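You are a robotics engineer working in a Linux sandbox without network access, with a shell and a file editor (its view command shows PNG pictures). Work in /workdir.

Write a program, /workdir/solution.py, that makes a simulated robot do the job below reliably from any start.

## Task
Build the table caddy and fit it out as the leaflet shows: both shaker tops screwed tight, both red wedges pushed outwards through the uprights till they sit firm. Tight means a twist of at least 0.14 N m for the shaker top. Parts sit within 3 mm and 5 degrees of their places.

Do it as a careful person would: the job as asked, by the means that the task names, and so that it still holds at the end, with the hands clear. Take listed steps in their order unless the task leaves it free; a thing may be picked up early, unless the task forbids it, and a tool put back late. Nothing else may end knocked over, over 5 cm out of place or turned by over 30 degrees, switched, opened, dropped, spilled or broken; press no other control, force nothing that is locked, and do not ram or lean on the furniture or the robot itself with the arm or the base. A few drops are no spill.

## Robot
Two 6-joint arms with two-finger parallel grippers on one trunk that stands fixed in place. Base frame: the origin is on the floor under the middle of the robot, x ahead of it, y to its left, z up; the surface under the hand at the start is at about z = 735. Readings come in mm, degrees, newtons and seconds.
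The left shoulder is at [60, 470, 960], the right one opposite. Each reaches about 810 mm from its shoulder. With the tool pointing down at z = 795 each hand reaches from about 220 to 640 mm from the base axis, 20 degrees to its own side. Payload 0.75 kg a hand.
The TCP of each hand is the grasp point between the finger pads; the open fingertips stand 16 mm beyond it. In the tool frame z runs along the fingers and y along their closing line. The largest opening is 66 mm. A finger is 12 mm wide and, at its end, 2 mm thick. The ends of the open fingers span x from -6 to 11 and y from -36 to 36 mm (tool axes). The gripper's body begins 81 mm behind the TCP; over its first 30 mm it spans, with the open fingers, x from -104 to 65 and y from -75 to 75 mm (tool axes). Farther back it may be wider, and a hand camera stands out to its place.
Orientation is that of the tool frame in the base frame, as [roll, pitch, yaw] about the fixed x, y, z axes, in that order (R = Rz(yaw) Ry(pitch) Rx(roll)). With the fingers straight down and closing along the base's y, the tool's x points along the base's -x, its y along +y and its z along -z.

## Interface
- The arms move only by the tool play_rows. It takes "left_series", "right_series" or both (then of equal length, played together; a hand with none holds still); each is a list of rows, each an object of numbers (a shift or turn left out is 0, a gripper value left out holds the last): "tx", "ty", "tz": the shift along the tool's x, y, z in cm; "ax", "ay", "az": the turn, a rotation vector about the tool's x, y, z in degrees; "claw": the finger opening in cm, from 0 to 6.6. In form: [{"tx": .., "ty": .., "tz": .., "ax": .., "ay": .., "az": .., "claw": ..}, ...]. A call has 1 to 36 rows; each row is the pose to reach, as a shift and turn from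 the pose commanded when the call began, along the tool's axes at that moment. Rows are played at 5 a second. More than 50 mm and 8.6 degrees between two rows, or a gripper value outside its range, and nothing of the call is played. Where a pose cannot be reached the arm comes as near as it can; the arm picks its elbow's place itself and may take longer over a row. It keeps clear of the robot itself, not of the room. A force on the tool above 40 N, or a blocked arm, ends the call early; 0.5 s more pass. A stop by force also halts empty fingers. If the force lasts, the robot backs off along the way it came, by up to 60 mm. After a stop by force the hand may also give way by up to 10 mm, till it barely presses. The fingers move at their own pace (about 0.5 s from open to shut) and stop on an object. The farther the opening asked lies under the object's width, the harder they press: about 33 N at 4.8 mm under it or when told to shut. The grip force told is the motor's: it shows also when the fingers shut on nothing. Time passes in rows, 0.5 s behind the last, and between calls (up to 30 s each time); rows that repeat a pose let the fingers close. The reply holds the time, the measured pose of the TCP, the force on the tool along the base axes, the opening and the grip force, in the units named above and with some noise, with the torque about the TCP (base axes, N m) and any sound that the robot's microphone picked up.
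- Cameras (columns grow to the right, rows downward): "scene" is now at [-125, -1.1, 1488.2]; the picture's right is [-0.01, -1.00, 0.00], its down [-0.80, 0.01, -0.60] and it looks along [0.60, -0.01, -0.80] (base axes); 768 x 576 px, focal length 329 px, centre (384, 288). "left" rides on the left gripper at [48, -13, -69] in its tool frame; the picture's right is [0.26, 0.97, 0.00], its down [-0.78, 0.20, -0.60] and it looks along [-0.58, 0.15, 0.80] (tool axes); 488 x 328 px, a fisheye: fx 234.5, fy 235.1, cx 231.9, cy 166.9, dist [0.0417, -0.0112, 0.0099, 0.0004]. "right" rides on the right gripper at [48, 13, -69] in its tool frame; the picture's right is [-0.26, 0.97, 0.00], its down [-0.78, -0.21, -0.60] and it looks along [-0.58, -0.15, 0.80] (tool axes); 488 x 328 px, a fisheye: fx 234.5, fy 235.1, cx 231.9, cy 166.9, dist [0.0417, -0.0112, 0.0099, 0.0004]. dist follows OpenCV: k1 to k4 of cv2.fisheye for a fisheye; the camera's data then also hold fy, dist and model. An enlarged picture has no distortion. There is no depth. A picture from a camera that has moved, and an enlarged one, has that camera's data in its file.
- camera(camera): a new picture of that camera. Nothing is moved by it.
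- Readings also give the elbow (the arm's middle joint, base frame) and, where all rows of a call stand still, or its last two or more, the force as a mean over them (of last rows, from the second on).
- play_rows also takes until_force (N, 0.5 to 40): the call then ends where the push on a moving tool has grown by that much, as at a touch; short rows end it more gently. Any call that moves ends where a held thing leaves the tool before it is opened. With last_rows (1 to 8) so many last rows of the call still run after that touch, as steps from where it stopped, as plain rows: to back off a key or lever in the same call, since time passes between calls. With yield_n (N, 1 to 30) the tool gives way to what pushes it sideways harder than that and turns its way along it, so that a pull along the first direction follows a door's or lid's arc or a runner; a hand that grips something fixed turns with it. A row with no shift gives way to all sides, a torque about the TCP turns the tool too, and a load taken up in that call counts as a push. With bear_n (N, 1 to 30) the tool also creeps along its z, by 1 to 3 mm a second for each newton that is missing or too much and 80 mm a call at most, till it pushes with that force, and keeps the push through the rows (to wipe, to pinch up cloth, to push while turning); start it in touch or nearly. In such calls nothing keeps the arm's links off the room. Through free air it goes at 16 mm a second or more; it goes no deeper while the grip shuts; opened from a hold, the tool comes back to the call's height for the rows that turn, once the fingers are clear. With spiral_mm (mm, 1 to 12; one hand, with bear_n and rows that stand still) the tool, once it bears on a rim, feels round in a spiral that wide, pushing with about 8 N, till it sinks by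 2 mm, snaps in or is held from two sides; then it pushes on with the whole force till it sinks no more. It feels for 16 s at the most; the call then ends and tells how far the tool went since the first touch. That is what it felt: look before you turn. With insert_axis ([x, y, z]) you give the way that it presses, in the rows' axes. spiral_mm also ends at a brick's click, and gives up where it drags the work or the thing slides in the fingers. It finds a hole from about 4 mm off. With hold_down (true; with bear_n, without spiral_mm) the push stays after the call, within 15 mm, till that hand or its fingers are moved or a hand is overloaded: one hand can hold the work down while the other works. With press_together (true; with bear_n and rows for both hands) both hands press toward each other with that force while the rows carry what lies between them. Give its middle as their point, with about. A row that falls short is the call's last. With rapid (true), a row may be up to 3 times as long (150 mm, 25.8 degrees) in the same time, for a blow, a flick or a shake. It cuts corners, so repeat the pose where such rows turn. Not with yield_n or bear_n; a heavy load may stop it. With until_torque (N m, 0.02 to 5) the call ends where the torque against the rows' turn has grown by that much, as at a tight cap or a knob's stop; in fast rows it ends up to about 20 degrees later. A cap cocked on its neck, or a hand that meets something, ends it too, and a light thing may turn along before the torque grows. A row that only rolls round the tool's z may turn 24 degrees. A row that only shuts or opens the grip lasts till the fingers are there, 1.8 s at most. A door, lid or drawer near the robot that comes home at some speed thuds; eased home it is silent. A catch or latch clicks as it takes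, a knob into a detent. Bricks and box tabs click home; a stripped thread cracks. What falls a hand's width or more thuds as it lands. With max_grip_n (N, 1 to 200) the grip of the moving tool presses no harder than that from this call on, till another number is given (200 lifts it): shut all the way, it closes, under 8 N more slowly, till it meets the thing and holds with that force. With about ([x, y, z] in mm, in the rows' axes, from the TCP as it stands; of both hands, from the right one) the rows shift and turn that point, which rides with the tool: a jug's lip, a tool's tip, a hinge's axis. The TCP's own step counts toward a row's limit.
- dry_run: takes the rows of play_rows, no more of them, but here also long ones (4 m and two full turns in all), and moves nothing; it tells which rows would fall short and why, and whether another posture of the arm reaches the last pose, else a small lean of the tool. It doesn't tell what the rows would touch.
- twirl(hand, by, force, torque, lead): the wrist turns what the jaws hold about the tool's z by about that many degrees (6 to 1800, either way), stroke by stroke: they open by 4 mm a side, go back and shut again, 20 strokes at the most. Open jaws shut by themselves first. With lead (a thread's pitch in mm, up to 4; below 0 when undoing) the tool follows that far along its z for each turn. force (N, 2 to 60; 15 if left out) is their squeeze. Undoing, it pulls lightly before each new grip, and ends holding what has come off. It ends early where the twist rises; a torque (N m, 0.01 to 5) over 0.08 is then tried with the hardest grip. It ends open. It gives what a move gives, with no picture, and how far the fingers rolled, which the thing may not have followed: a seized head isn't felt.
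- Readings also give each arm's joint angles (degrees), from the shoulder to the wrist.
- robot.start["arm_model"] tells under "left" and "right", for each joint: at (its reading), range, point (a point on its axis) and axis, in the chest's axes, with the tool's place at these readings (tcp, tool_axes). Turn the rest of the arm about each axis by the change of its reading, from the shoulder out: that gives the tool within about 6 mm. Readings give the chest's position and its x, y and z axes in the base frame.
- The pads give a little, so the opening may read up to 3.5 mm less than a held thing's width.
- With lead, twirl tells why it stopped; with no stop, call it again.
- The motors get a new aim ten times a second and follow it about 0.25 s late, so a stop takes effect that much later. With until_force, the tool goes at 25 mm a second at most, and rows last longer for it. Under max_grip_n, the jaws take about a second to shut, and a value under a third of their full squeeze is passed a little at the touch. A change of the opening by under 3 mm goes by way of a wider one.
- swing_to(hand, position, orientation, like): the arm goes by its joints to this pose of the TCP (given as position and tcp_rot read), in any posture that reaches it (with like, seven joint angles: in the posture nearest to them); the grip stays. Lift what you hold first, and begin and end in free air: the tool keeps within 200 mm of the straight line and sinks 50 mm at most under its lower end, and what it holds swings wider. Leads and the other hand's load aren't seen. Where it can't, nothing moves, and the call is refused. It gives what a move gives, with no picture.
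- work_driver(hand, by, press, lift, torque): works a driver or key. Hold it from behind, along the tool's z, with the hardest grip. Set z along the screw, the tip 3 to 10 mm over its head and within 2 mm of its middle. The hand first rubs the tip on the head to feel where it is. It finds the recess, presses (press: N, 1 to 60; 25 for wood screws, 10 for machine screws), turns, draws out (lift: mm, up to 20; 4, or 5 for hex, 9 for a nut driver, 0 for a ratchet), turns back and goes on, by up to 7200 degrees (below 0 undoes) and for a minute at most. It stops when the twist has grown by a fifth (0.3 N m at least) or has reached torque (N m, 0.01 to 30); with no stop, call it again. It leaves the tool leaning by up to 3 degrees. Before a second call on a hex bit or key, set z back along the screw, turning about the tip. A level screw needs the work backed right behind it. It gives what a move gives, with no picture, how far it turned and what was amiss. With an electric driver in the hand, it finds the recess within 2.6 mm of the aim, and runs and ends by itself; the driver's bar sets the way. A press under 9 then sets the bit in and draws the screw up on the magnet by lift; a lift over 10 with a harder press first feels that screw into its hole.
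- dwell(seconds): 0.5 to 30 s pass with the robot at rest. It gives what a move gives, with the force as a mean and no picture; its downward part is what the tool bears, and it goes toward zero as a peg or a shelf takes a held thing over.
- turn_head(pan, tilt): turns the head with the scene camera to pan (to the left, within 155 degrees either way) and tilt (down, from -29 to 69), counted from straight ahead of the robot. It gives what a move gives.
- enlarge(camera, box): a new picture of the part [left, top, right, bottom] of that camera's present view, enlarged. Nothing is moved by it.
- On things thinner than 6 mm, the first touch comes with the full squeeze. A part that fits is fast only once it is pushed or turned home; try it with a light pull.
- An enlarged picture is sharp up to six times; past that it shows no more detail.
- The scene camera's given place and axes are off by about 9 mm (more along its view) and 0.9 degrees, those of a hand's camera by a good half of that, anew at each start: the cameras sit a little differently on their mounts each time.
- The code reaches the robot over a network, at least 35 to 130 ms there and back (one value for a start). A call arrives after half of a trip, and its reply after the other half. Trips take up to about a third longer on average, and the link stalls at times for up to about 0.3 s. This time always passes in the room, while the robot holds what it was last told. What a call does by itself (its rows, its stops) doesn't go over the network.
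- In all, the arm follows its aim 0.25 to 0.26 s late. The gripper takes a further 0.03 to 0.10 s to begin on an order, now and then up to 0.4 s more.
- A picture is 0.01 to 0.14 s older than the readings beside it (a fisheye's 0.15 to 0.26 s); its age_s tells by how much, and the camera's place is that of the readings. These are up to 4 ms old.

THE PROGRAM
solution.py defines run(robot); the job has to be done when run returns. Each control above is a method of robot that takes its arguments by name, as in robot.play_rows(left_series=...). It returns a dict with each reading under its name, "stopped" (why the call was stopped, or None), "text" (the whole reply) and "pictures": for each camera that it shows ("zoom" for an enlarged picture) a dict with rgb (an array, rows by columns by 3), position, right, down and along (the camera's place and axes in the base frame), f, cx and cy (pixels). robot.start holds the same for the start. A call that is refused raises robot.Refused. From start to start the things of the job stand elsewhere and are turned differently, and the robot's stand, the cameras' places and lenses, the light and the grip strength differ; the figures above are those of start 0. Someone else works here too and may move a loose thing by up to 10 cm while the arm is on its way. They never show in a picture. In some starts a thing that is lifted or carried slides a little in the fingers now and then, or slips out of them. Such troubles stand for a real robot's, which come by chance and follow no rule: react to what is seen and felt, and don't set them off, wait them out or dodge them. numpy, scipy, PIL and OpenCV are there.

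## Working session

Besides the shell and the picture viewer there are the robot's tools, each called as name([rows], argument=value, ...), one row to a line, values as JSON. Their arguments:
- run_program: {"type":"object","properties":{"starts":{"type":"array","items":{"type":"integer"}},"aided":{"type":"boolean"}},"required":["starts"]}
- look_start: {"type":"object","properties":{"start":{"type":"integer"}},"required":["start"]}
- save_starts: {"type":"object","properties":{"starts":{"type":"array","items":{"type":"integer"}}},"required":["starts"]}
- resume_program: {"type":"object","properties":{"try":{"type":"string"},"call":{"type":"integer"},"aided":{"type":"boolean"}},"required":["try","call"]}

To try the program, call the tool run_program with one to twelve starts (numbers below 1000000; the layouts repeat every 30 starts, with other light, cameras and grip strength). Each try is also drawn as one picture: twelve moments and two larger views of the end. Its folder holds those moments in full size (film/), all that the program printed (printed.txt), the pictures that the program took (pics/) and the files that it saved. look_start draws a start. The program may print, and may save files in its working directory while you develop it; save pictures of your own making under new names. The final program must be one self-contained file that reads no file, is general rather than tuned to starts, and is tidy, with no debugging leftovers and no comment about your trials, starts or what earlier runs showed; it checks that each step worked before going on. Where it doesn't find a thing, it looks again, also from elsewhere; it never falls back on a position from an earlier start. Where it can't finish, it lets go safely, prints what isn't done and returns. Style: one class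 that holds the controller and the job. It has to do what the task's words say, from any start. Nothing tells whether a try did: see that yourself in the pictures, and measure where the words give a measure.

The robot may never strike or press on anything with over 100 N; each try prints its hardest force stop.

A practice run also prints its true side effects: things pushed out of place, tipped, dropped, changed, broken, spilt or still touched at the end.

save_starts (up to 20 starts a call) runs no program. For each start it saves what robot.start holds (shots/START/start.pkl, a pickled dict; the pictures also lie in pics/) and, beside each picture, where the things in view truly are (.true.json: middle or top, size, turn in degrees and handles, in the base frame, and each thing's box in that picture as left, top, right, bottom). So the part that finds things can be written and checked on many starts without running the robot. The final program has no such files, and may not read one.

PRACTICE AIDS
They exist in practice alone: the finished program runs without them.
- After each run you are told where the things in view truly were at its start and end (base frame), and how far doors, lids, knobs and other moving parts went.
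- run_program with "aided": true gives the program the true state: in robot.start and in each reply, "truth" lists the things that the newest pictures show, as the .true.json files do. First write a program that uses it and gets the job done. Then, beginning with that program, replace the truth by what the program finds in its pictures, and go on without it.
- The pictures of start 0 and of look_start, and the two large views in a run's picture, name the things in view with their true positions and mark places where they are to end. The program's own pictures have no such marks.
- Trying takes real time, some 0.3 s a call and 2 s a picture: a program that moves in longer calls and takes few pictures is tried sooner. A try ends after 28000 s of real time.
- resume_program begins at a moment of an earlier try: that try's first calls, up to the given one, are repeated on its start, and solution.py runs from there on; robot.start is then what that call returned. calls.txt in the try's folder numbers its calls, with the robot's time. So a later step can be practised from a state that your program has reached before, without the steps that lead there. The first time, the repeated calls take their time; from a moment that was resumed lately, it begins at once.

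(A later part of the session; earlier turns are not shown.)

```bash
cd /workdir && ls && wc -l src/*.py dev/*.py
```

```text
build.py
dev
mont.py
pics
runs
shots
solution.py
src
start0
tab.py
tab.txt
    95 src/a_geom.py
   225 src/b_shapes.py
   293 src/c_vision.py
   189 src/d_arm.py
    63 src/e_parts.py
   124 src/f_find.py
   428 src/g_control.py
    42 dev/e2.py
    47 dev/e3.py
    24 dev/e4.py
    37 dev/e5.py
    44 dev/kin.py
    80 dev/lib.py
    11 dev/m1.py
    66 dev/spy.py
    27 dev/t1.py
    30 dev/t10.py
    25 dev/t11.py
    13 dev/t12.py
    30 dev/t13.py
    36 dev/t2.py
    46 dev/t3.py
    25 dev/t4.py
     6 dev/t5.py
    50 dev/t6.py
    35 dev/t7.py
    87 dev/t8.py
    22 dev/t9.py
  2200 total
```

```bash
cd /workdir && cat src/a_geom.py src/b_shapes.py
```

```text
"""Builds the table caddy of the leaflet and fits it out.

Parts are found and followed by fitting their edges to enlarged pictures. The
same fits calibrate the cameras and the arms while the job goes on. Lengths are
in mm, poses are 4 x 4 matrices in a frame in which the table top is level.
"""
import heapq
import itertools
from types import SimpleNamespace as Record

import cv2
import numpy as np
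from scipy.spatial import ConvexHull
from scipy.spatial.transform import Rotation

TABLE = 735.0
X, Y, Z = np.eye(3)
POST, SQUARE_PITCH, SQUARE_ROW, ROUND_PITCH, ROUND_ROW = 108, 46, 57, 66, -56


# ---------------------------------------------------------------- poses

def norm(v):
    return np.linalg.norm(v, axis=-1)


def unit(v):
    v = np.asarray(v, float)
    return v / (norm(v)[..., None] + 1e-12)


def rotation(vector):
    return cv2.Rodrigues(np.asarray(vector, float))[0]


def rotation_vector(matrix):
    return Rotation.from_matrix(matrix[..., :3, :3]).as_rotvec()


def pose(matrix=np.eye(3), place=(0, 0, 0)):
    result = np.eye(4)
    result[:3, :3] = matrix[:3, :3]
    result[:3, 3] = place
    return result


def shift(*vector):
    return pose(place=np.ravel(vector))


def turn(axis, degrees):
    return pose(rotation(np.asarray(axis) * np.radians(degrees)))


def inverse(p):
    return pose(p[:3, :3].T, -p[:3, :3].T @ p[:3, 3])


def apply(p, points):
    return np.asarray(points) @ p[:3, :3].T + p[:3, 3]


def local(p, points):
    return (np.asarray(points) - p[:3, 3]) @ p[:3, :3]


def skew(v):
    return np.array([[0, -v[2], v[1]], [v[2], 0, -v[0]], [-v[1], v[0], 0]])


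def twisted(p, twist, pivot=None):
    """The pose shifted by twist[:3] and turned by twist[3:] about the pivot."""
    pivot = p[:3, 3] if pivot is None else pivot
    spin = rotation(twist[3:])
    return pose(spin @ p[:3, :3], pivot + spin @ (p[:3, 3] - pivot) + twist[:3])


def twist_between(start, end):
    return np.r_[end[:3, 3] - start[:3, 3], rotation_vector(end[:3, :3] @ start[:3, :3].T)]


def gap(start, end):
    """Distance and angle in degrees between two poses."""
    twist = twist_between(start, end)
    return norm(twist[:3]), np.degrees(norm(twist[3:]))


def heading(p):
    return np.degrees(np.arctan2(p[1, 0], p[0, 0]))


def lean(p):
    return np.degrees(np.arccos(np.clip(p[2, 2], -1, 1)))


# ---------------------------------------------------------------- shapes

def new_shape():
    """Cameras see its edges and barrels; convex pieces, added or cut out, hide; solids collide."""
    return Record(edges=np.zeros((0, 7)), barrels=[], pieces=[], hulls=[], solids=np.zeros((0, 7)))


def rectangle(length, width, z, x=0.0, y=0.0):
    return np.array([[x + a * length / 2, y + b * width / 2, z] for a, b in ((1, 1), (-1, 1), (-1, -1), (1, -1))])


def circle(radius, z, x=0.0, y=0.0, sides=40):
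    angles = np.arange(sides) * 2 * np.pi / sides
    return np.c_[x + radius * np.cos(angles), y + radius * np.sin(angles), np.full(sides, z)]


def rounded(length, width, radius, z):
    middles = rectangle(length - 2 * radius, width - 2 * radius, z)
    return np.array([middle + radius * np.array([np.cos(a), np.sin(a), 0]) for k, middle in enumerate(middles)
                     for a in (k + np.linspace(0, 1, 5)) * np.pi / 2])


def add_line(shape, points, step, weight=1.0, closed=True):
    points = np.asarray(points, float)
    for start, end in zip(points, np.roll(points, -1, 0) if closed else points[1:]):
        length = norm(end - start)
        count = max(1, int(length / step + 0.5))
        if length > 0.8:
            places = start + np.outer((np.arange(count) + 0.5) / count, end - start)
            shape.edges = np.vstack([shape.edges, np.c_[places, np.tile([*unit(end - start), weight], (count, 1))]])


def add_piece(shape, sign, *rings):
    hull = ConvexHull(np.vstack(rings))
    shape.pieces.append((sign, np.unique(hull.equations.round(6), axis=0)))
    if sign > 0:
        shape.hulls.append(hull.points[hull.vertices])
        shape.corners = np.vstack(shape.hulls)
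        shape.centre = (shape.corners.min(0) + shape.corners.max(0)) / 2
        shape.radius = norm(shape.corners - shape.centre).max()


def add_hole(shape, ring, thickness, bevel, step=2.5):
    """A hole through a board, bevelled at both ends; ring(wider, z) gives its outline."""
    rings = [ring(bevel, 0), ring(0, bevel), ring(0, thickness - bevel), ring(bevel, thickness)]
    for points, weight in zip(rings, (0.6, 0.7, 1.0, 0.6)):
        add_line(shape, points, step, weight)
    for lower, upper in zip(rings, rings[1:]):
        add_piece(shape, -1, lower, upper)


def add_slot(shape, length, width, x, y, thickness, bevel):
    add_hole(shape, lambda more, z: rectangle(length + 2 * more, width + 2 * more, z, x, y), thickness, bevel)


def add_bore(shape, radius, x, y, thickness, bevel):
    add_hole(shape, lambda more, z: circle(radius + more, z, x, y), thickness, bevel, 9)


def add_solid(shape, x, y, z, rounding=0.0):
    """A box between the given limits, with its upright edges rounded."""
    limits = np.array([x, y, z], float)
    shape.solids = np.vstack([shape.solids, [*limits.mean(1), *np.ptp(limits, axis=1) / 2, rounding]])


def add_prism(shape, first, second, step):
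    add_line(shape, first, step)
    add_line(shape, second, step)
    for ends in zip(first, second):
        add_line(shape, ends, step, closed=False)


def block_shape(*blocks):
    shape = new_shape()
    for limits in blocks:
        add_piece(shape, 1, list(itertools.product(*limits)))
        add_solid(shape, *limits)
    return shape


def board_shape(length, width, thickness, slot, bevel):
    shape = new_shape()
    bottom, top = (rounded(length - 0.15, width - 0.15, 8, z) for z in (0.3, thickness - 0.3))
    add_line(shape, bottom, 5)
    add_line(shape, top, 5)
    add_piece(shape, 1, bottom, top, *[rounded(length - 8, width - 8, 8, z) for z in (0, thickness)])
    for x in (-POST, POST):
        add_slot(shape, *slot, x, 0, thickness, bevel)
    return shape


def turned_shape(rings, barrel, *profiles):
    """A round part: its visible rings and the profiles of its pieces, as (radius, height)."""
    shape = new_shape()
    shape.barrels.append(barrel)
    for radius, z in rings:
        add_line(shape, circle(radius, z, sides=48), 9)
    for profile in profiles:
        add_piece(shape, 1, *[circle(radius, z, sides=24) for radius, z in profile])
        radius = max(radius for radius, _ in profile)
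        add_solid(shape, (-radius, radius), (-radius, radius), (profile[0][1], profile[-1][1]), radius)
    return shape


def base_shape():
    shape = board_shape(256, 200, 16, (12.4, 30.4), 1.37)
    add_solid(shape, (-101.8, 101.8), (-100, 100), (0, 16))
    for side in (-1, 1):
        add_solid(shape, (-128, 128), (15.2 * side, 100 * side), (0, 16))
        add_solid(shape, (114.2 * side, 128 * side), (-16, 16), (0, 16))
    return shape


def plate_shape():
    shape = board_shape(256, 200, 8, (13.2, 35.2), 1.14)
    add_bore(shape, 16.9, 0, ROUND_ROW, 8, 1.14)
    add_solid(shape, (-128, 128), (-100, 24.6), (0, 8))
    add_solid(shape, (-128, 128), (89.4, 100), (0, 8))
    add_solid(shape, (-13.6, 13.6), (24, 90), (0, 8))
    for side in (-1, 1):
        add_slot(shape, 64.8, 64.8, SQUARE_PITCH * side, SQUARE_ROW, 8, 1.14)
        add_bore(shape, 21.9, ROUND_PITCH * side, ROUND_ROW, 8, 1.14)
        add_solid(shape, (78.4 * side, 128 * side), (24, 90), (0, 8))
    return shape


def bar_shape():
    shape = board_shape(270, 36, 14, (13.15, 25), 1.47)
    add_solid(shape, (-135, 135), (-18, 18), (0, 14))
    return shape


def upright_shape():
    def face(half, x):
        return np.array([(x, y, z) for y, z in half] + [(x, -y, z) for y, z in half[::-1]])

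    shape = new_shape()
    steps = [[(13.4, 0), (14.9, 1.5), (14.9, 15)], [(21.9, 15), (21.9, 44.8)],
             [(16.9, 44.8), (16.9, 183.6), (15.5, 185)], [(11.9, 185), (11.9, 224.9), (8.9, 227.9)]]
    side, slot = sum(steps, []), [(5.55, 198.2), (5.55, 212.3)]
    for half in (side, slot):
        add_prism(shape, face(half, -5.72), face(half, 5.72), 3)
    for half in steps + [slot]:
        add_piece(shape, -1 if half is slot else 1, face(half, -5.72), face(half, 5.72))
    for half in steps:
        add_solid(shape, (-5.8, 5.8), (-half[1][0], half[1][0]), (half[0][1], half[-1][1]))
    return shape


def holder_shape():
    def half(z):
        return 28.6 + 6.08 * z / 118

    def square(z, inset=0.0):
        return rectangle(2 * (half(z) - inset), 2 * (half(z) - inset), z)

    def add(points, step, weight=1.0, inset=0.0):
        for angle in range(0, 360, 90):
            add_line(shape, apply(turn(Z, angle), [(half(z) - inset, y, z) for y, z in points]), step, weight, False)

    shape = new_shape()
    add([(half(0), 0), (half(118), 118)], 4)
    add([(-half(0), 0), (-15.9, 0), (-12.4, 8.9), (12.4, 8.9), (15.9, 0), (half(0), 0)], 3)
    for z in (24, 26.5, 40, 42.5, 76, 78.5, 92, 94.5):
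        add([(-half(z), z), (half(z), z)], 9, 0.6)
    for inset in (0, 5.1):
        add([(inset - half(118), 118.2), (-17, 112), (17, 112), (half(118) - inset, 118.2)], 3, inset=inset)
    add_piece(shape, 1, square(0), square(112))
    add_piece(shape, -1, square(14, 5.1), square(112, 5.1))
    add_solid(shape, (-30.6, 30.6), (-30.6, 30.6), (0, 65))
    for side in (-1, 1):
        add_solid(shape, (28.6 * side, 33.9 * side), (-34, 34), (65, 113))
        add_solid(shape, (-34, 34), (28.6 * side, 33.9 * side), (65, 113))
    return shape


def wedge_shape():
    shape = new_shape()
    sections = [np.array([(x, half, 0), (x, half, z), (x, -half, z), (x, -half, 0)])
                for x, half, z in ((-27.85, 4.9, 16.5), (24, 4.9, 9), (27.85, 3, 8.5))]
    add_line(shape, sections[0], 1.5)
    add_line(shape, sections[-1], 1.5)
    for line in zip(*sections):
        add_line(shape, line, 2, closed=False)
    add_piece(shape, 1, *sections)
    add_solid(shape, (-28, 0), (-5, 5), (0, 16))
    add_solid(shape, (0, 28), (-5, 5), (0, 12))
    return shape


def slab_shape(length, width, bottom, top, step):
    """A block of which only the outline of the top is looked for."""
    shape = block_shape([(-length / 2, length / 2), (-width / 2, width / 2), (bottom, top)])
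    add_line(shape, rectangle(length, width, top), step)
    return shape


def rack_shape():
    shape = block_shape([(-65.4, 65.4), (-35, 35), (0, 17.5)])
    add_prism(shape, rectangle(130.8, 70, 0), rectangle(130.8, 70, 17.5), 4)
    return shape


def finger_shape(side):
    """A finger of the shut gripper, in the tool's frame."""
    def at(corners, thickness=None):
        return [(x, side * (7.48 * (16 - z) / 71 + x / 80 - 0.15 + (thickness(z) if thickness else 0)), z)
                for x, z in corners]

    def tapering(z):
        return min(1.14 + 0.37 * (15.44 - z), 24)

    shape = new_shape()
    front, tip, heel, back = (18.13, -35), (8.63, 15.44), (-1.3, 15.2), (-24.9, -50)
    window = [(-15.06, -50), (2.26, -1.81), (9.52, -40)]
    add_line(shape, at([front, tip, heel, back]), 1.5, closed=False)
    add_line(shape, at(window), 1.5, 0.7, closed=False)
    add_line(shape, at([front, tip], tapering), 1.5, closed=False)
    for corners in ([tip, front, window[2], window[1]], [heel, back, window[0], window[1]], [tip, heel, window[1]],
                    [(10, -40), front, (33, -48), (33, -58), (27, -80), (10, -80)],
                    [back, (20, -54), (20, -80), (-25, -80)]):
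        add_piece(shape, 1, at(corners), at(corners, tapering))
    return shape
```

```bash
cd /workdir && cat src/g_control.py
```

```text
# ---------------------------------------------------------------- the job

FRICTION = np.radians([0.17, 0.78, 0.48, 0.17, 0.2, 0.15])
LEVERS = np.array([550, 550, 380, 200, 200, 60])
FIXED = np.zeros((6, 0))
IN_HAND = spread([2.5, 0.7, 2.5], [1.5, 3.5, 1.5])


def new_arm(hand):
    """push holds by how much each joint must be aimed past its goal, going down and going up."""
    return Record(hand=hand, joints=None, width=FULL_OPENING, command=None, load=None, grip=None,
                  push=np.array([-FRICTION, FRICTION]), way=np.zeros(6, int),
                  unknowns=np.zeros(18), covariance=np.eye(18), fixes=[], trim=np.eye(4), mount=None)


def new_thing(kind, place):
    return Record(kind=kind, pose=place, seat=None)


def lying_doubt(thing, mm):
    degrees = 0 if thing.kind.symmetry > 4 and lean(thing.pose) < 20 else np.degrees(0.6 * mm / thing.kind.shape.radius)
    return spread([mm, mm, 0.2], [0.1, 0.1, degrees])


def centre_of(thing):
    return apply(thing.pose, thing.kind.shape.centre)


class Caddy:
    """The controller and the job. A step that goes wrong raises RuntimeError and is tried again."""

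    def __init__(self, robot):
        self.robot = robot
        self.arms = {hand: new_arm(hand) for hand in SIDE}
        self.things, self.fixtures, self.reserved = [], [(TRUNK, np.eye(4))], []
        self.table = new_thing(BENCH, shift(560, 0, TABLE))
        self.scene, self.lenses, self.grey = None, {}, {}
        self.random = np.random.default_rng(0)

    # ------------------------------------------------------------ moving

    def note(self, reply):
        """Takes over the readings; the finely read position sharpens the joint angles."""
        self.reply = reply
        for hand, arm in self.arms.items():
            side = SIDE[hand]
            joints = np.radians(np.delete(reply[f"{hand}_joint angles"], 2)) * [-side, 1, 1, -side, 1, -side]
            read = pose(Rotation.from_euler("xyz", reply[f"{hand}_tcp_rot"], degrees=True).as_matrix(),
                        reply[f"{hand}_position"])
            tool, slope = forward(hand, joints)
            weighted = slope.T * np.repeat([1e2, 1e6], 3)
            arm.joints = joints + np.linalg.solve(weighted @ slope + 1e6 * np.eye(6),
                                                  weighted @ twist_between(tool, read))
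            arm.width = reply[f"{hand}_gripper_width"]
            if arm.load is not None:
                arm.load.pose = self.tool(arm) @ arm.grip

    def tool(self, arm, joints=None):
        zeros, foot, flange = calibrated_frames(arm.hand, arm.unknowns)
        return foot @ links(arm.hand, (arm.joints if joints is None else joints) + zeros)[-1] @ flange @ arm.trim

    def solve(self, arm, tools):
        zeros, foot, flange = calibrated_frames(arm.hand, arm.unknowns)
        return backward(arm.hand, inverse(foot) @ tools @ inverse(flange @ arm.trim)) - zeros

    def swing(self, arm, joints):
        """Goes to a posture by an absolute command, from which later rows can be counted."""
        arm.command = forward(arm.hand, joints + droop(arm.hand, joints))[0]
        side = SIDE[arm.hand]
        self.note(self.robot.swing_to(
            hand=arm.hand, position=arm.command[:3, 3].tolist(),
            orientation=Rotation.from_matrix(arm.command[:3, :3]).as_euler("xyz", degrees=True).tolist(),
            like=np.insert(np.degrees(joints) * [-side, 1, 1, -side, 1, -side], 2, 0).tolist()))

    def play(self, arm, commands, opening=None, **options):
        """Plays the commanded poses, one to a row."""
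        for first in range(0, len(commands), 36):
            steps = inverse(arm.command) @ np.array(commands[first:first + 36])
            rows = [dict(zip(("tx", "ty", "tz", "ax", "ay", "az"),
                             [*(step[:3, 3] / 10).tolist(), *np.degrees(rotation_vector(step)).tolist()]))
                    for step in steps]
            if opening is not None:
                rows[0]["claw"] = float(np.clip(opening / 10, 0, 6.6))
            self.note(self.robot.play_rows(**{f"{arm.hand}_series": rows}, **options))
            arm.command = None if self.reply["stopped"] else arm.command @ steps[-1]
            if self.reply["stopped"]:
                raise RuntimeError(f"the {arm.hand} arm stopped: {self.reply['stopped']}")

    def drive(self, arm, path, opening=None, free=True):
        """Follows postures, aiming past each for weight and friction. Free moves teach how far."""
        if arm.command is None:
            self.swing(arm, arm.joints)
        start = last = arm.joints
        every, commands = np.arange(6), []
        for joints in path:
            moving = np.abs(joints - last) * LEVERS > 0.2
            arm.way, last = np.where(moving, joints > last, arm.way), np.where(moving, joints, last)
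            commands.append(forward(arm.hand, joints + droop(arm.hand, joints) + arm.push[arm.way, every])[0])
        self.play(arm, commands + commands[-1:], opening)
        if free:
            miss = np.clip(path[-1] - arm.joints, -0.03, 0.03)
            far = np.abs(path[-1] - start) > 0.05
            arm.push[arm.way, every] += 0.8 * miss
            band = np.clip((arm.push[1] - arm.push[0]) / 2, 0.6 * FRICTION, 1.4 * FRICTION)
            band = np.where(far, (band + FRICTION) / 2, band)
            arm.push[1 - arm.way, every] = arm.push[arm.way, every] + 2 * band * (1 - 2 * arm.way)

    def paced(self, arm, path, stride):
        """Picks rows from a dense path, easing in and out, at most about stride mm apart."""
        tools = self.tool(arm, path)
        steps = np.max([norm(np.diff(tools[:, :3, 3], axis=0)) / stride,
                        norm(rotation_vector(np.linalg.inv(tools[:-1]) @ tools[1:])) / np.radians(6),
                        np.abs(np.diff(path, axis=0)).max(1) / np.radians(8)], axis=0)
        done = np.r_[0, np.cumsum(steps + 1e-9)]
        count = int(done[-1]) + 4 if done[-1] > 1 else 2
        speeds = np.minimum(np.minimum(np.arange(1, count + 1), np.arange(count, 0, -1)), 4)
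        marks = np.cumsum(speeds) / speeds.sum() * done[-1]
        return np.array([np.interp(marks, done, column) for column in path.T]).T

    def line(self, arm, goal):
        start = self.tool(arm)
        twist = twist_between(start, goal)
        path = self.solve(arm, np.array([twisted(start, share * twist) for share in np.linspace(0, 1, 16)]))
        if leeway(path).min() < min(-6, leeway(arm.joints) - 1) or np.abs(np.diff(path, axis=0)).max() > 0.4:
            raise RuntimeError(f"a straight move is out of the {arm.hand} arm's reach")
        return path

    def glide(self, arm, goal, stride=14, opening=None, free=True):
        self.drive(arm, self.paced(arm, self.line(arm, goal), stride), opening, free)

    def settle(self, arm, goal, point=FINGERTIP, within=0.6, stride=14, opening=None):
        """Glides to the goal and corrects until the given point of the tool is there."""
        self.glide(arm, goal, stride, opening)
        for _ in range(4):
            miss = apply(goal, point) - apply(self.tool(arm), point)
            if norm(miss * [1, 1, 0.6]) < within:
                break
            self.glide(arm, goal)

    def set_opening(self, arm, opening):
        if arm.command is None:
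            self.swing(arm, arm.joints)
        self.play(arm, [arm.command] * 3, opening)

    # ------------------------------------------------------------ keeping clear

    def arm_bodies(self, arm):
        zeros, foot, _ = calibrated_frames(arm.hand, arm.unknowns)
        chain, tool = links(arm.hand, arm.joints + zeros), self.tool(arm)
        return ([(FINGERS[side], tool @ shift(0, side * arm.width / 2, 0)) for side in FINGERS]
                + [(HAND[arm.hand], tool), (FOREARM_SHAPE, foot @ chain[3]), (UPPER_ARM_SHAPE, foot @ chain[1])])

    def bodies(self, *but):
        return self.fixtures + [(thing.kind.shape, thing.pose) for thing in self.things
                                if not any(thing is other for other in but)]

    def obstacles(self, arm, *but):
        other, = [other for other in self.arms.values() if other is not arm]
        return (self.bodies(arm.load, *but) + [(BENCH.shape, self.table.pose), (JAWS, self.tool(other))]
                + self.arm_bodies(other)[2:])

    def arm_beads(self, arm, joints, width):
        """Beads of the fingers and of the rest of the arm, for each posture."""
        zeros, foot, _ = calibrated_frames(arm.hand, arm.unknowns)
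        fingers, hand = gripper_beads(arm.hand, self.tool(arm, joints), width)
        forearm = carried(foot @ links(arm.hand, joints + zeros)[3], FOREARM_BEADS)
        return fingers, np.concatenate([hand, forearm], 1)

    def room(self, arm, joints, width, *but):
        beads = list(self.arm_beads(arm, joints, width))
        if arm.load is not None:
            beads.append(carried(self.tool(arm, joints) @ arm.grip, arm.load.kind.beads))
        return clearance(np.concatenate(beads, 1), self.obstacles(arm, *but), 50).min(1)

    def route(self, arm, goal, width, margin):
        """A dense path to the goal posture, over raised postures where the direct way isn't free."""
        between = self.tool(arm, np.linspace(arm.joints, goal, 5))
        inward = unit((shoulder(arm.hand) - between[:, :3, 3]) * [1, 1, 0])
        raised = self.solve(arm, np.array([shift(up * Z + back * way) @ tool for tool, way in zip(between, inward)
                                           for up in (0, 40, 90, 160, 250) for back in (0, 60, 150)]))
        nodes = np.vstack([arm.joints, goal, raised[leeway(raised) > 0]])
        room = self.room(arm, nodes, width)
        nodes = nodes[(room > margin) | (np.arange(len(nodes)) < 2)]
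        places = self.tool(arm, nodes)[:, :3, 3]
        lengths = norm(places[:, None] - places) + 60 * np.abs(nodes[:, None] - nodes).max(2)
        queue, paths = [(0.0, 0.0, 0, 0)], {}
        while queue and 1 not in paths:
            _, cost, before, node = heapq.heappop(queue)
            if node in paths:
                continue
            leg = np.linspace(nodes[before], nodes[node], int(lengths[before, node] / 12) + 2)
            from_ends = norm(self.tool(arm, leg)[:, None, :3, 3] - places[:2])
            if np.all(self.room(arm, leg, width) > np.minimum(margin, (room[:2] - 2 + 0.2 * from_ends).min(1))):
                paths[node] = np.vstack([paths[before], leg]) if paths else leg
                for after, length in enumerate(lengths[node] + cost + 20):
                    heapq.heappush(queue, (length + lengths[after, 1], length, node, after))
        if 1 not in paths:
            raise RuntimeError(f"the {arm.hand} arm finds no free way")
        return paths[1]

    def travel(self, arm, goal, opening=None, margin=22):
        path = self.route(arm, self.solve(arm, goal), max(arm.width, opening or 0), margin)
        self.drive(arm, self.paced(arm, path, 24 if arm.load is not None else 36), opening)

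    def park(self, *arms):
        for arm in arms:
            goal = shift(300, 700 * SIDE[arm.hand], 1080) @ DOWN
            if gap(self.tool(arm), goal)[0] > 60:
                self.travel(arm, goal)

    # ------------------------------------------------------------ seeing

    def eye(self, camera):
        return self.scene if camera == "scene" else self.tool(self.arms[camera]) @ self.arms[camera].mount

    def photograph(self, camera, point, radius):
        """An enlarged view of what lies within the radius round the point."""
        lens, ahead = self.lenses[camera], local(self.eye(camera), point)
        if camera == "scene":
            size = np.clip(2 * radius * lens.focal[1] / ahead[2], 96, lens.size[1]) * np.array([4 / 3, 1])
        else:
            size = np.clip(2 * np.arctan(radius / norm(ahead)) * lens.focal[1], 110, 320) * np.ones(2)
        middle = np.clip(project(lens, ahead), size / 2, lens.size - size / 2)
        reply = self.robot.enlarge(camera=camera, box=np.r_[middle - size / 2, middle + size / 2].tolist())
        view = make_view(reply["pictures"]["zoom"])
        view.camera, view.tint = camera, view.tint - self.grey.get(camera, 0)
        return view

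    def tool_doubt(self, arm):
        slope = calibrated(arm.hand, arm.unknowns, arm.joints)[1]
        return np.linalg.cholesky(slope @ arm.covariance @ slope.T + MODEL_NOISE)

    def measure(self, views, doubts, arm=None, wide=True):
        """Fits the things of the (thing, doubt) pairs, and the arm's tool, to the views.

        Nothing is changed. For each thing the result holds its pose, the number of its edge
        points in sight and the share of them that was found.
        """
        tools = {hand: frame(self.tool(other), self.tool_doubt(other) if other is arm else FIXED)
                 for hand, other in self.arms.items()}
        limbs = {hand: [(shape, frame(place, carrier=tools[hand])) for shape, place in self.arm_bodies(other)]
                 for hand, other in self.arms.items()}
        carriers = {id(other.load): tools[hand] for hand, other in self.arms.items()}
        wanted, frames, base = {id(thing): doubt for thing, doubt in doubts}, {}, None
        for thing in sorted(self.things + [thing for thing, _ in doubts], key=lambda thing: thing.kind is not BASE):
            if id(thing) not in frames:
                carrier = carriers.get(id(thing), base if thing.seat is not None else None)
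                pivot = apply(carrier.start, FINGERTIP) if id(thing) in carriers else None
                frames[id(thing)] = thing.kind.shape, frame(thing.pose, wanted.get(id(thing), FIXED), pivot, carrier)
                base = frames[id(thing)][1] if thing.kind is BASE else base
        blockers = [(shape, frame(place)) for shape, place in self.fixtures]
        blockers += list(frames.values()) + sum(limbs.values(), [])
        sightings = []
        for view in views:
            camera = frame(self.eye(view.camera), carrier=tools.get(view.camera))
            shown = [frames[key] for key in wanted] + (limbs[arm.hand][:2] if arm and view.camera == "scene" else [])
            sightings += [sighting(view, camera, shape, body, blockers) for shape, body in shown]
        result = fit(sightings, wide)
        result.sightings, result.tool, result.things = sightings, arm and tools[arm.hand], []
        for thing, _ in doubts:
            body = frames[id(thing)][1]
            own = [seen for seen in sightings if seen.body is body]
            count = sum(seen.count for seen in own)
            result.things.append(Record(thing=thing, pose=body.pose, count=count,
                                        match=sum(seen.match * seen.count for seen in own) / (count + 1e-9)))
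        return result

    def accept(self, result, arm=None):
        """Takes over a measurement, and lets it improve the arm's calibration."""
        for seen in result.things:
            seen.thing.pose = seen.pose
        if arm is not None:
            tool, whiten = result.tool, np.linalg.inv(result.tool.doubt)
            gained = whiten.T @ (np.linalg.inv(result.covariance[tool.columns, tool.columns]) - np.eye(6)) @ whiten
            arm.fixes.append((arm.joints, tool.pose, np.linalg.solve(np.eye(6) + gained @ MODEL_NOISE, gained)))
            arm.unknowns, arm.covariance = solve_calibration(arm.hand, arm.unknowns, arm.fixes)
            arm.trim = inverse(calibrated(arm.hand, arm.unknowns, arm.joints)[0]) @ tool.pose
            if arm.load is not None:
                arm.grip = inverse(tool.pose) @ arm.load.pose

    def all_of(self, kind):
        return [thing for thing in self.things if thing.kind is kind]

    def on_table(self, points, margin=0.0):
        return np.all(np.abs(local(self.table.pose, points)[..., :2]) < BENCH.shape.solids[0, 3:5] - margin, axis=-1)

    def set_grey(self, camera, pairs):
        """Takes the table's colour in these (view, eye) pairs as that camera's neutral."""
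        grid = np.array(list(itertools.product(range(330, 700, 12), range(-520, 520, 12), [TABLE])))
        tints = []
        for view, eye in pairs:
            pixels = project(view, local(eye, grid))
            u, v = pixels[in_picture(view, pixels)].astype(int).T
            bare = ~silhouettes(view, eye, self.bodies())[v, u] & (view.lab[v, u, 0] > 30)
            tints.append(view.tint[v, u][bare])
        tints = np.vstack(tints)
        grey = np.median(tints, axis=0)
        for _ in range(3):
            grey = np.median(tints[np.argsort(norm(tints - grey))[:len(tints) // 2]], axis=0)
        self.grey[camera] = grey
        for view, _ in pairs:
            view.tint = view.tint - grey

    def overview(self):
        return [self.photograph("scene", [470, y, 770], 250) for y in (380, 0, -400)]

    def screens(self, *but):
        return self.bodies(*but) + [body for arm in self.arms.values() for body in self.arm_bodies(arm)]

    def detect(self, kind, views, rests=None, levels=(0,)):
        """Adds the likeliest part of that kind that the views show and a closer look confirms."""
        candidates, screens = [], self.screens()
        for view in views:
            eye = self.eye(view.camera)
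            known = cv2.dilate(silhouettes(view, eye, screens).astype(np.uint8), np.ones((3, 3))) > 0
            for rest, level in itertools.product(rests or kind.rests, levels):
                candidates += [(score, place, view.camera) for score, place in propose(
                    view, eye, kind, rest, known, TABLE + level, lambda points: self.on_table(points, -20))[:3]]
        tried = []
        for score, place, camera in sorted(candidates, key=lambda candidate: -candidate[0]):
            middle = apply(place, kind.shape.centre)
            if score < 0.62 or len(tried) > 2 or any(norm(middle - other) < 0.5 * kind.shape.radius for other in tried):
                continue
            tried.append(middle)
            view = self.photograph(camera, middle, kind.shape.radius + 12)
            rivals = [other for rival, other, _ in candidates if rival > score - 0.2
                      and norm(apply(other, kind.shape.centre) - middle) < 0.5 * kind.shape.radius]
            best = max((self.measure([view], [(thing, lying_doubt(thing, 3))]).things[0]
                        for thing in (new_thing(kind, other) for other in rivals)), key=lambda seen: seen.match)
            colour = colour_share(view, self.eye(camera), kind, best.pose, screens)[0]
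            if best.match > 0.72 and best.count > 25 and colour > 0.4:
                self.things.append(new_thing(kind, best.pose))
                return self.things[-1]
        return None

    def level_scene(self, views):
        """Corrects the scene camera's height and tilt, so that all that was found lies on the table."""
        views = views + [self.photograph("scene", centre_of(thing), 140) for thing in self.things
                         if thing.kind.name in (RACK.name, BASE.name, PLATE.name)]
        for things, doubt in ((self.things, spread([0, 0, 8], [0.9, 0.9, 0])),
                              (self.things + [self.table], spread([0, 0, 1], [0.1, 0.1, 0]))):
            camera = frame(self.scene, doubt, np.array([500, 0, TABLE]))
            bodies = [(thing.kind.shape, frame(thing.pose, spread([5, 5, 0], [0, 0, 0.5]))) for thing in things]
            blockers = bodies + [(shape, frame(place)) for shape, place in self.screens(*self.things)]
            fit([sighting(view, camera, *body, blockers) for view in views for body in bodies], things is not self.things)
            self.scene = camera.pose
            for thing, (_, body) in zip(things, bodies):
                thing.pose = body.pose

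    def survey(self):
        """Clears the view and finds the table and what stands on it."""
        self.note(self.robot.start)
        for hand, arm in self.arms.items():
            picture = self.robot.camera(camera=hand)["pictures"][hand]
            self.lenses[hand] = make_view(picture)
            arm.mount = inverse(forward(hand, arm.joints)[0]) @ camera_pose(picture)
        for arm in self.arms.values():
            self.swing(arm, self.solve(arm, shift(300, 700 * SIDE[arm.hand], 1080) @ DOWN))
        self.robot.turn_head(pan=0, tilt=48)
        picture = self.robot.camera(camera="scene")["pictures"]["scene"]
        self.lenses["scene"], self.scene = make_view(picture), camera_pose(picture)
        views = self.overview()
        self.set_grey("scene", [(view, self.scene) for view in views])
        rack = self.detect(RACK, views)
        if rack is None:
            raise RuntimeError("the rack of the uprights is not in sight")
        rack.pose = nearest_turn(RACK, rack.pose, turn(Z, -90))
        self.table.pose = rack.pose @ turn(Z, 90) @ shift(40, 250, 0)
        self.things += [new_thing(UPRIGHT, rack.pose @ socket) for socket in RACK_SOCKETS]
        for kind in (HOLDER, HOLDER, PLATE, BASE):
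            self.detect(kind, views, kind.rests[:1], (16, 0) if kind is PLATE else (0,))
        self.level_scene(views)
        self.detect(LEAFLET, [self.photograph("scene", self.table.pose[:3, 3] + [200, 0, 120], 380)])
        for kind in (BAR, SHAKER, SHAKER, POT, TOP, TOP, WEDGE, WEDGE):
            self.detect(kind, views, kind.rests[:1])
        self.fixtures += [(BATTENS, plate.pose) for plate in self.all_of(PLATE) if plate.pose[2, 3] > TABLE + 8]

    def viewpoints(self, arm, point, distances, margin=45):
        """Free tool poses, turned in all sorts of ways, from which the hand's camera sees the point."""
        count = 1500
        angles = self.random.uniform([-np.pi, 0, -np.pi], [np.pi, 0.75, np.pi], (count, 3))
        tools = np.tile(np.eye(4), (count, 1, 1))
        tools[:, :3, :3] = Rotation.from_euler("ZYZ", angles).as_matrix() @ DOWN[:3, :3]
        ahead = apply(arm.mount, np.outer(self.random.uniform(*distances, count), unit([0, -0.33, 1])))
        tools[:, :3, 3] = point - np.einsum("nij,nj->ni", tools[:, :3, :3], ahead)
        eyes = (tools @ arm.mount)[:, :3, 3]
        tools = tools[(leeway(self.solve(arm, tools)) > 6) & (unit(eyes - point)[:, 2] > 0.6)]
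        return tools[self.room(arm, self.solve(arm, tools), FULL_OPENING) > margin]

    def calibrate_mount(self, arm):
        """Finds the hand camera's true place from its view of the fingers."""
        camera, sightings = frame(arm.mount, spread(3.8, 0.35)), []
        for opening in (14, 40, FULL_OPENING):
            self.set_opening(arm, opening)
            view = self.photograph(arm.hand, apply(self.eye(arm.hand), [0, 0, 100]), 100)
            fingers = [(FINGERS[side], frame(shift(0, side * arm.width / 2, 0))) for side in FINGERS]
            sightings += [sighting(view, camera, *finger, fingers) for finger in fingers]
        fits = []
        for trial in range(12):
            camera.start = twisted(arm.mount, camera.doubt @ self.random.standard_normal(6) * min(trial, 1))
            fits.append((fit(sightings).match, camera.pose))
            if fits[-1][0] > 0.85:
                break
        arm.mount = max(fits, key=lambda pair: pair[0])[1]

    def calibrate(self, arm):
        """Looks at the boards from the postures that tell most about the arm's errors."""
        marks = [thing for thing in self.things if thing.kind.name in (BASE.name, PLATE.name, RACK.name)]
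        tools = np.vstack([self.viewpoints(arm, centre_of(mark), (230, 400))[:150] for mark in marks])
        slopes = np.array([calibrated(arm.hand, arm.unknowns, joints)[1] for joints in self.solve(arm, tools)])
        unused = np.ones(len(tools), bool)
        for attempt in range(16):
            gain = np.linalg.slogdet(slopes @ arm.covariance @ slopes.swapaxes(1, 2) + MODEL_NOISE)[1]
            best = np.argmax(np.where(unused, gain, -np.inf))
            unused &= norm(tools[:, :3, 3] - tools[best, :3, 3]) > 40
            self.travel(arm, tools[best], margin=40)
            if attempt == 0:
                self.calibrate_mount(arm)
            view = self.photograph(arm.hand, apply(self.eye(arm.hand), [0, -30, 100]), 75)
            result = self.measure([view], [(thing, FIXED) for thing in self.things if thing.kind is not LEAFLET], arm)
            if result.match > 0.62 and result.count > 200:
                self.accept(result, arm)
                if arm.hand not in self.grey:
                    self.set_grey(arm.hand, [(view, self.eye(arm.hand))])
            if len(arm.fixes) == 7:
                return
        raise RuntimeError(f"the {arm.hand} arm could not be calibrated")
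```

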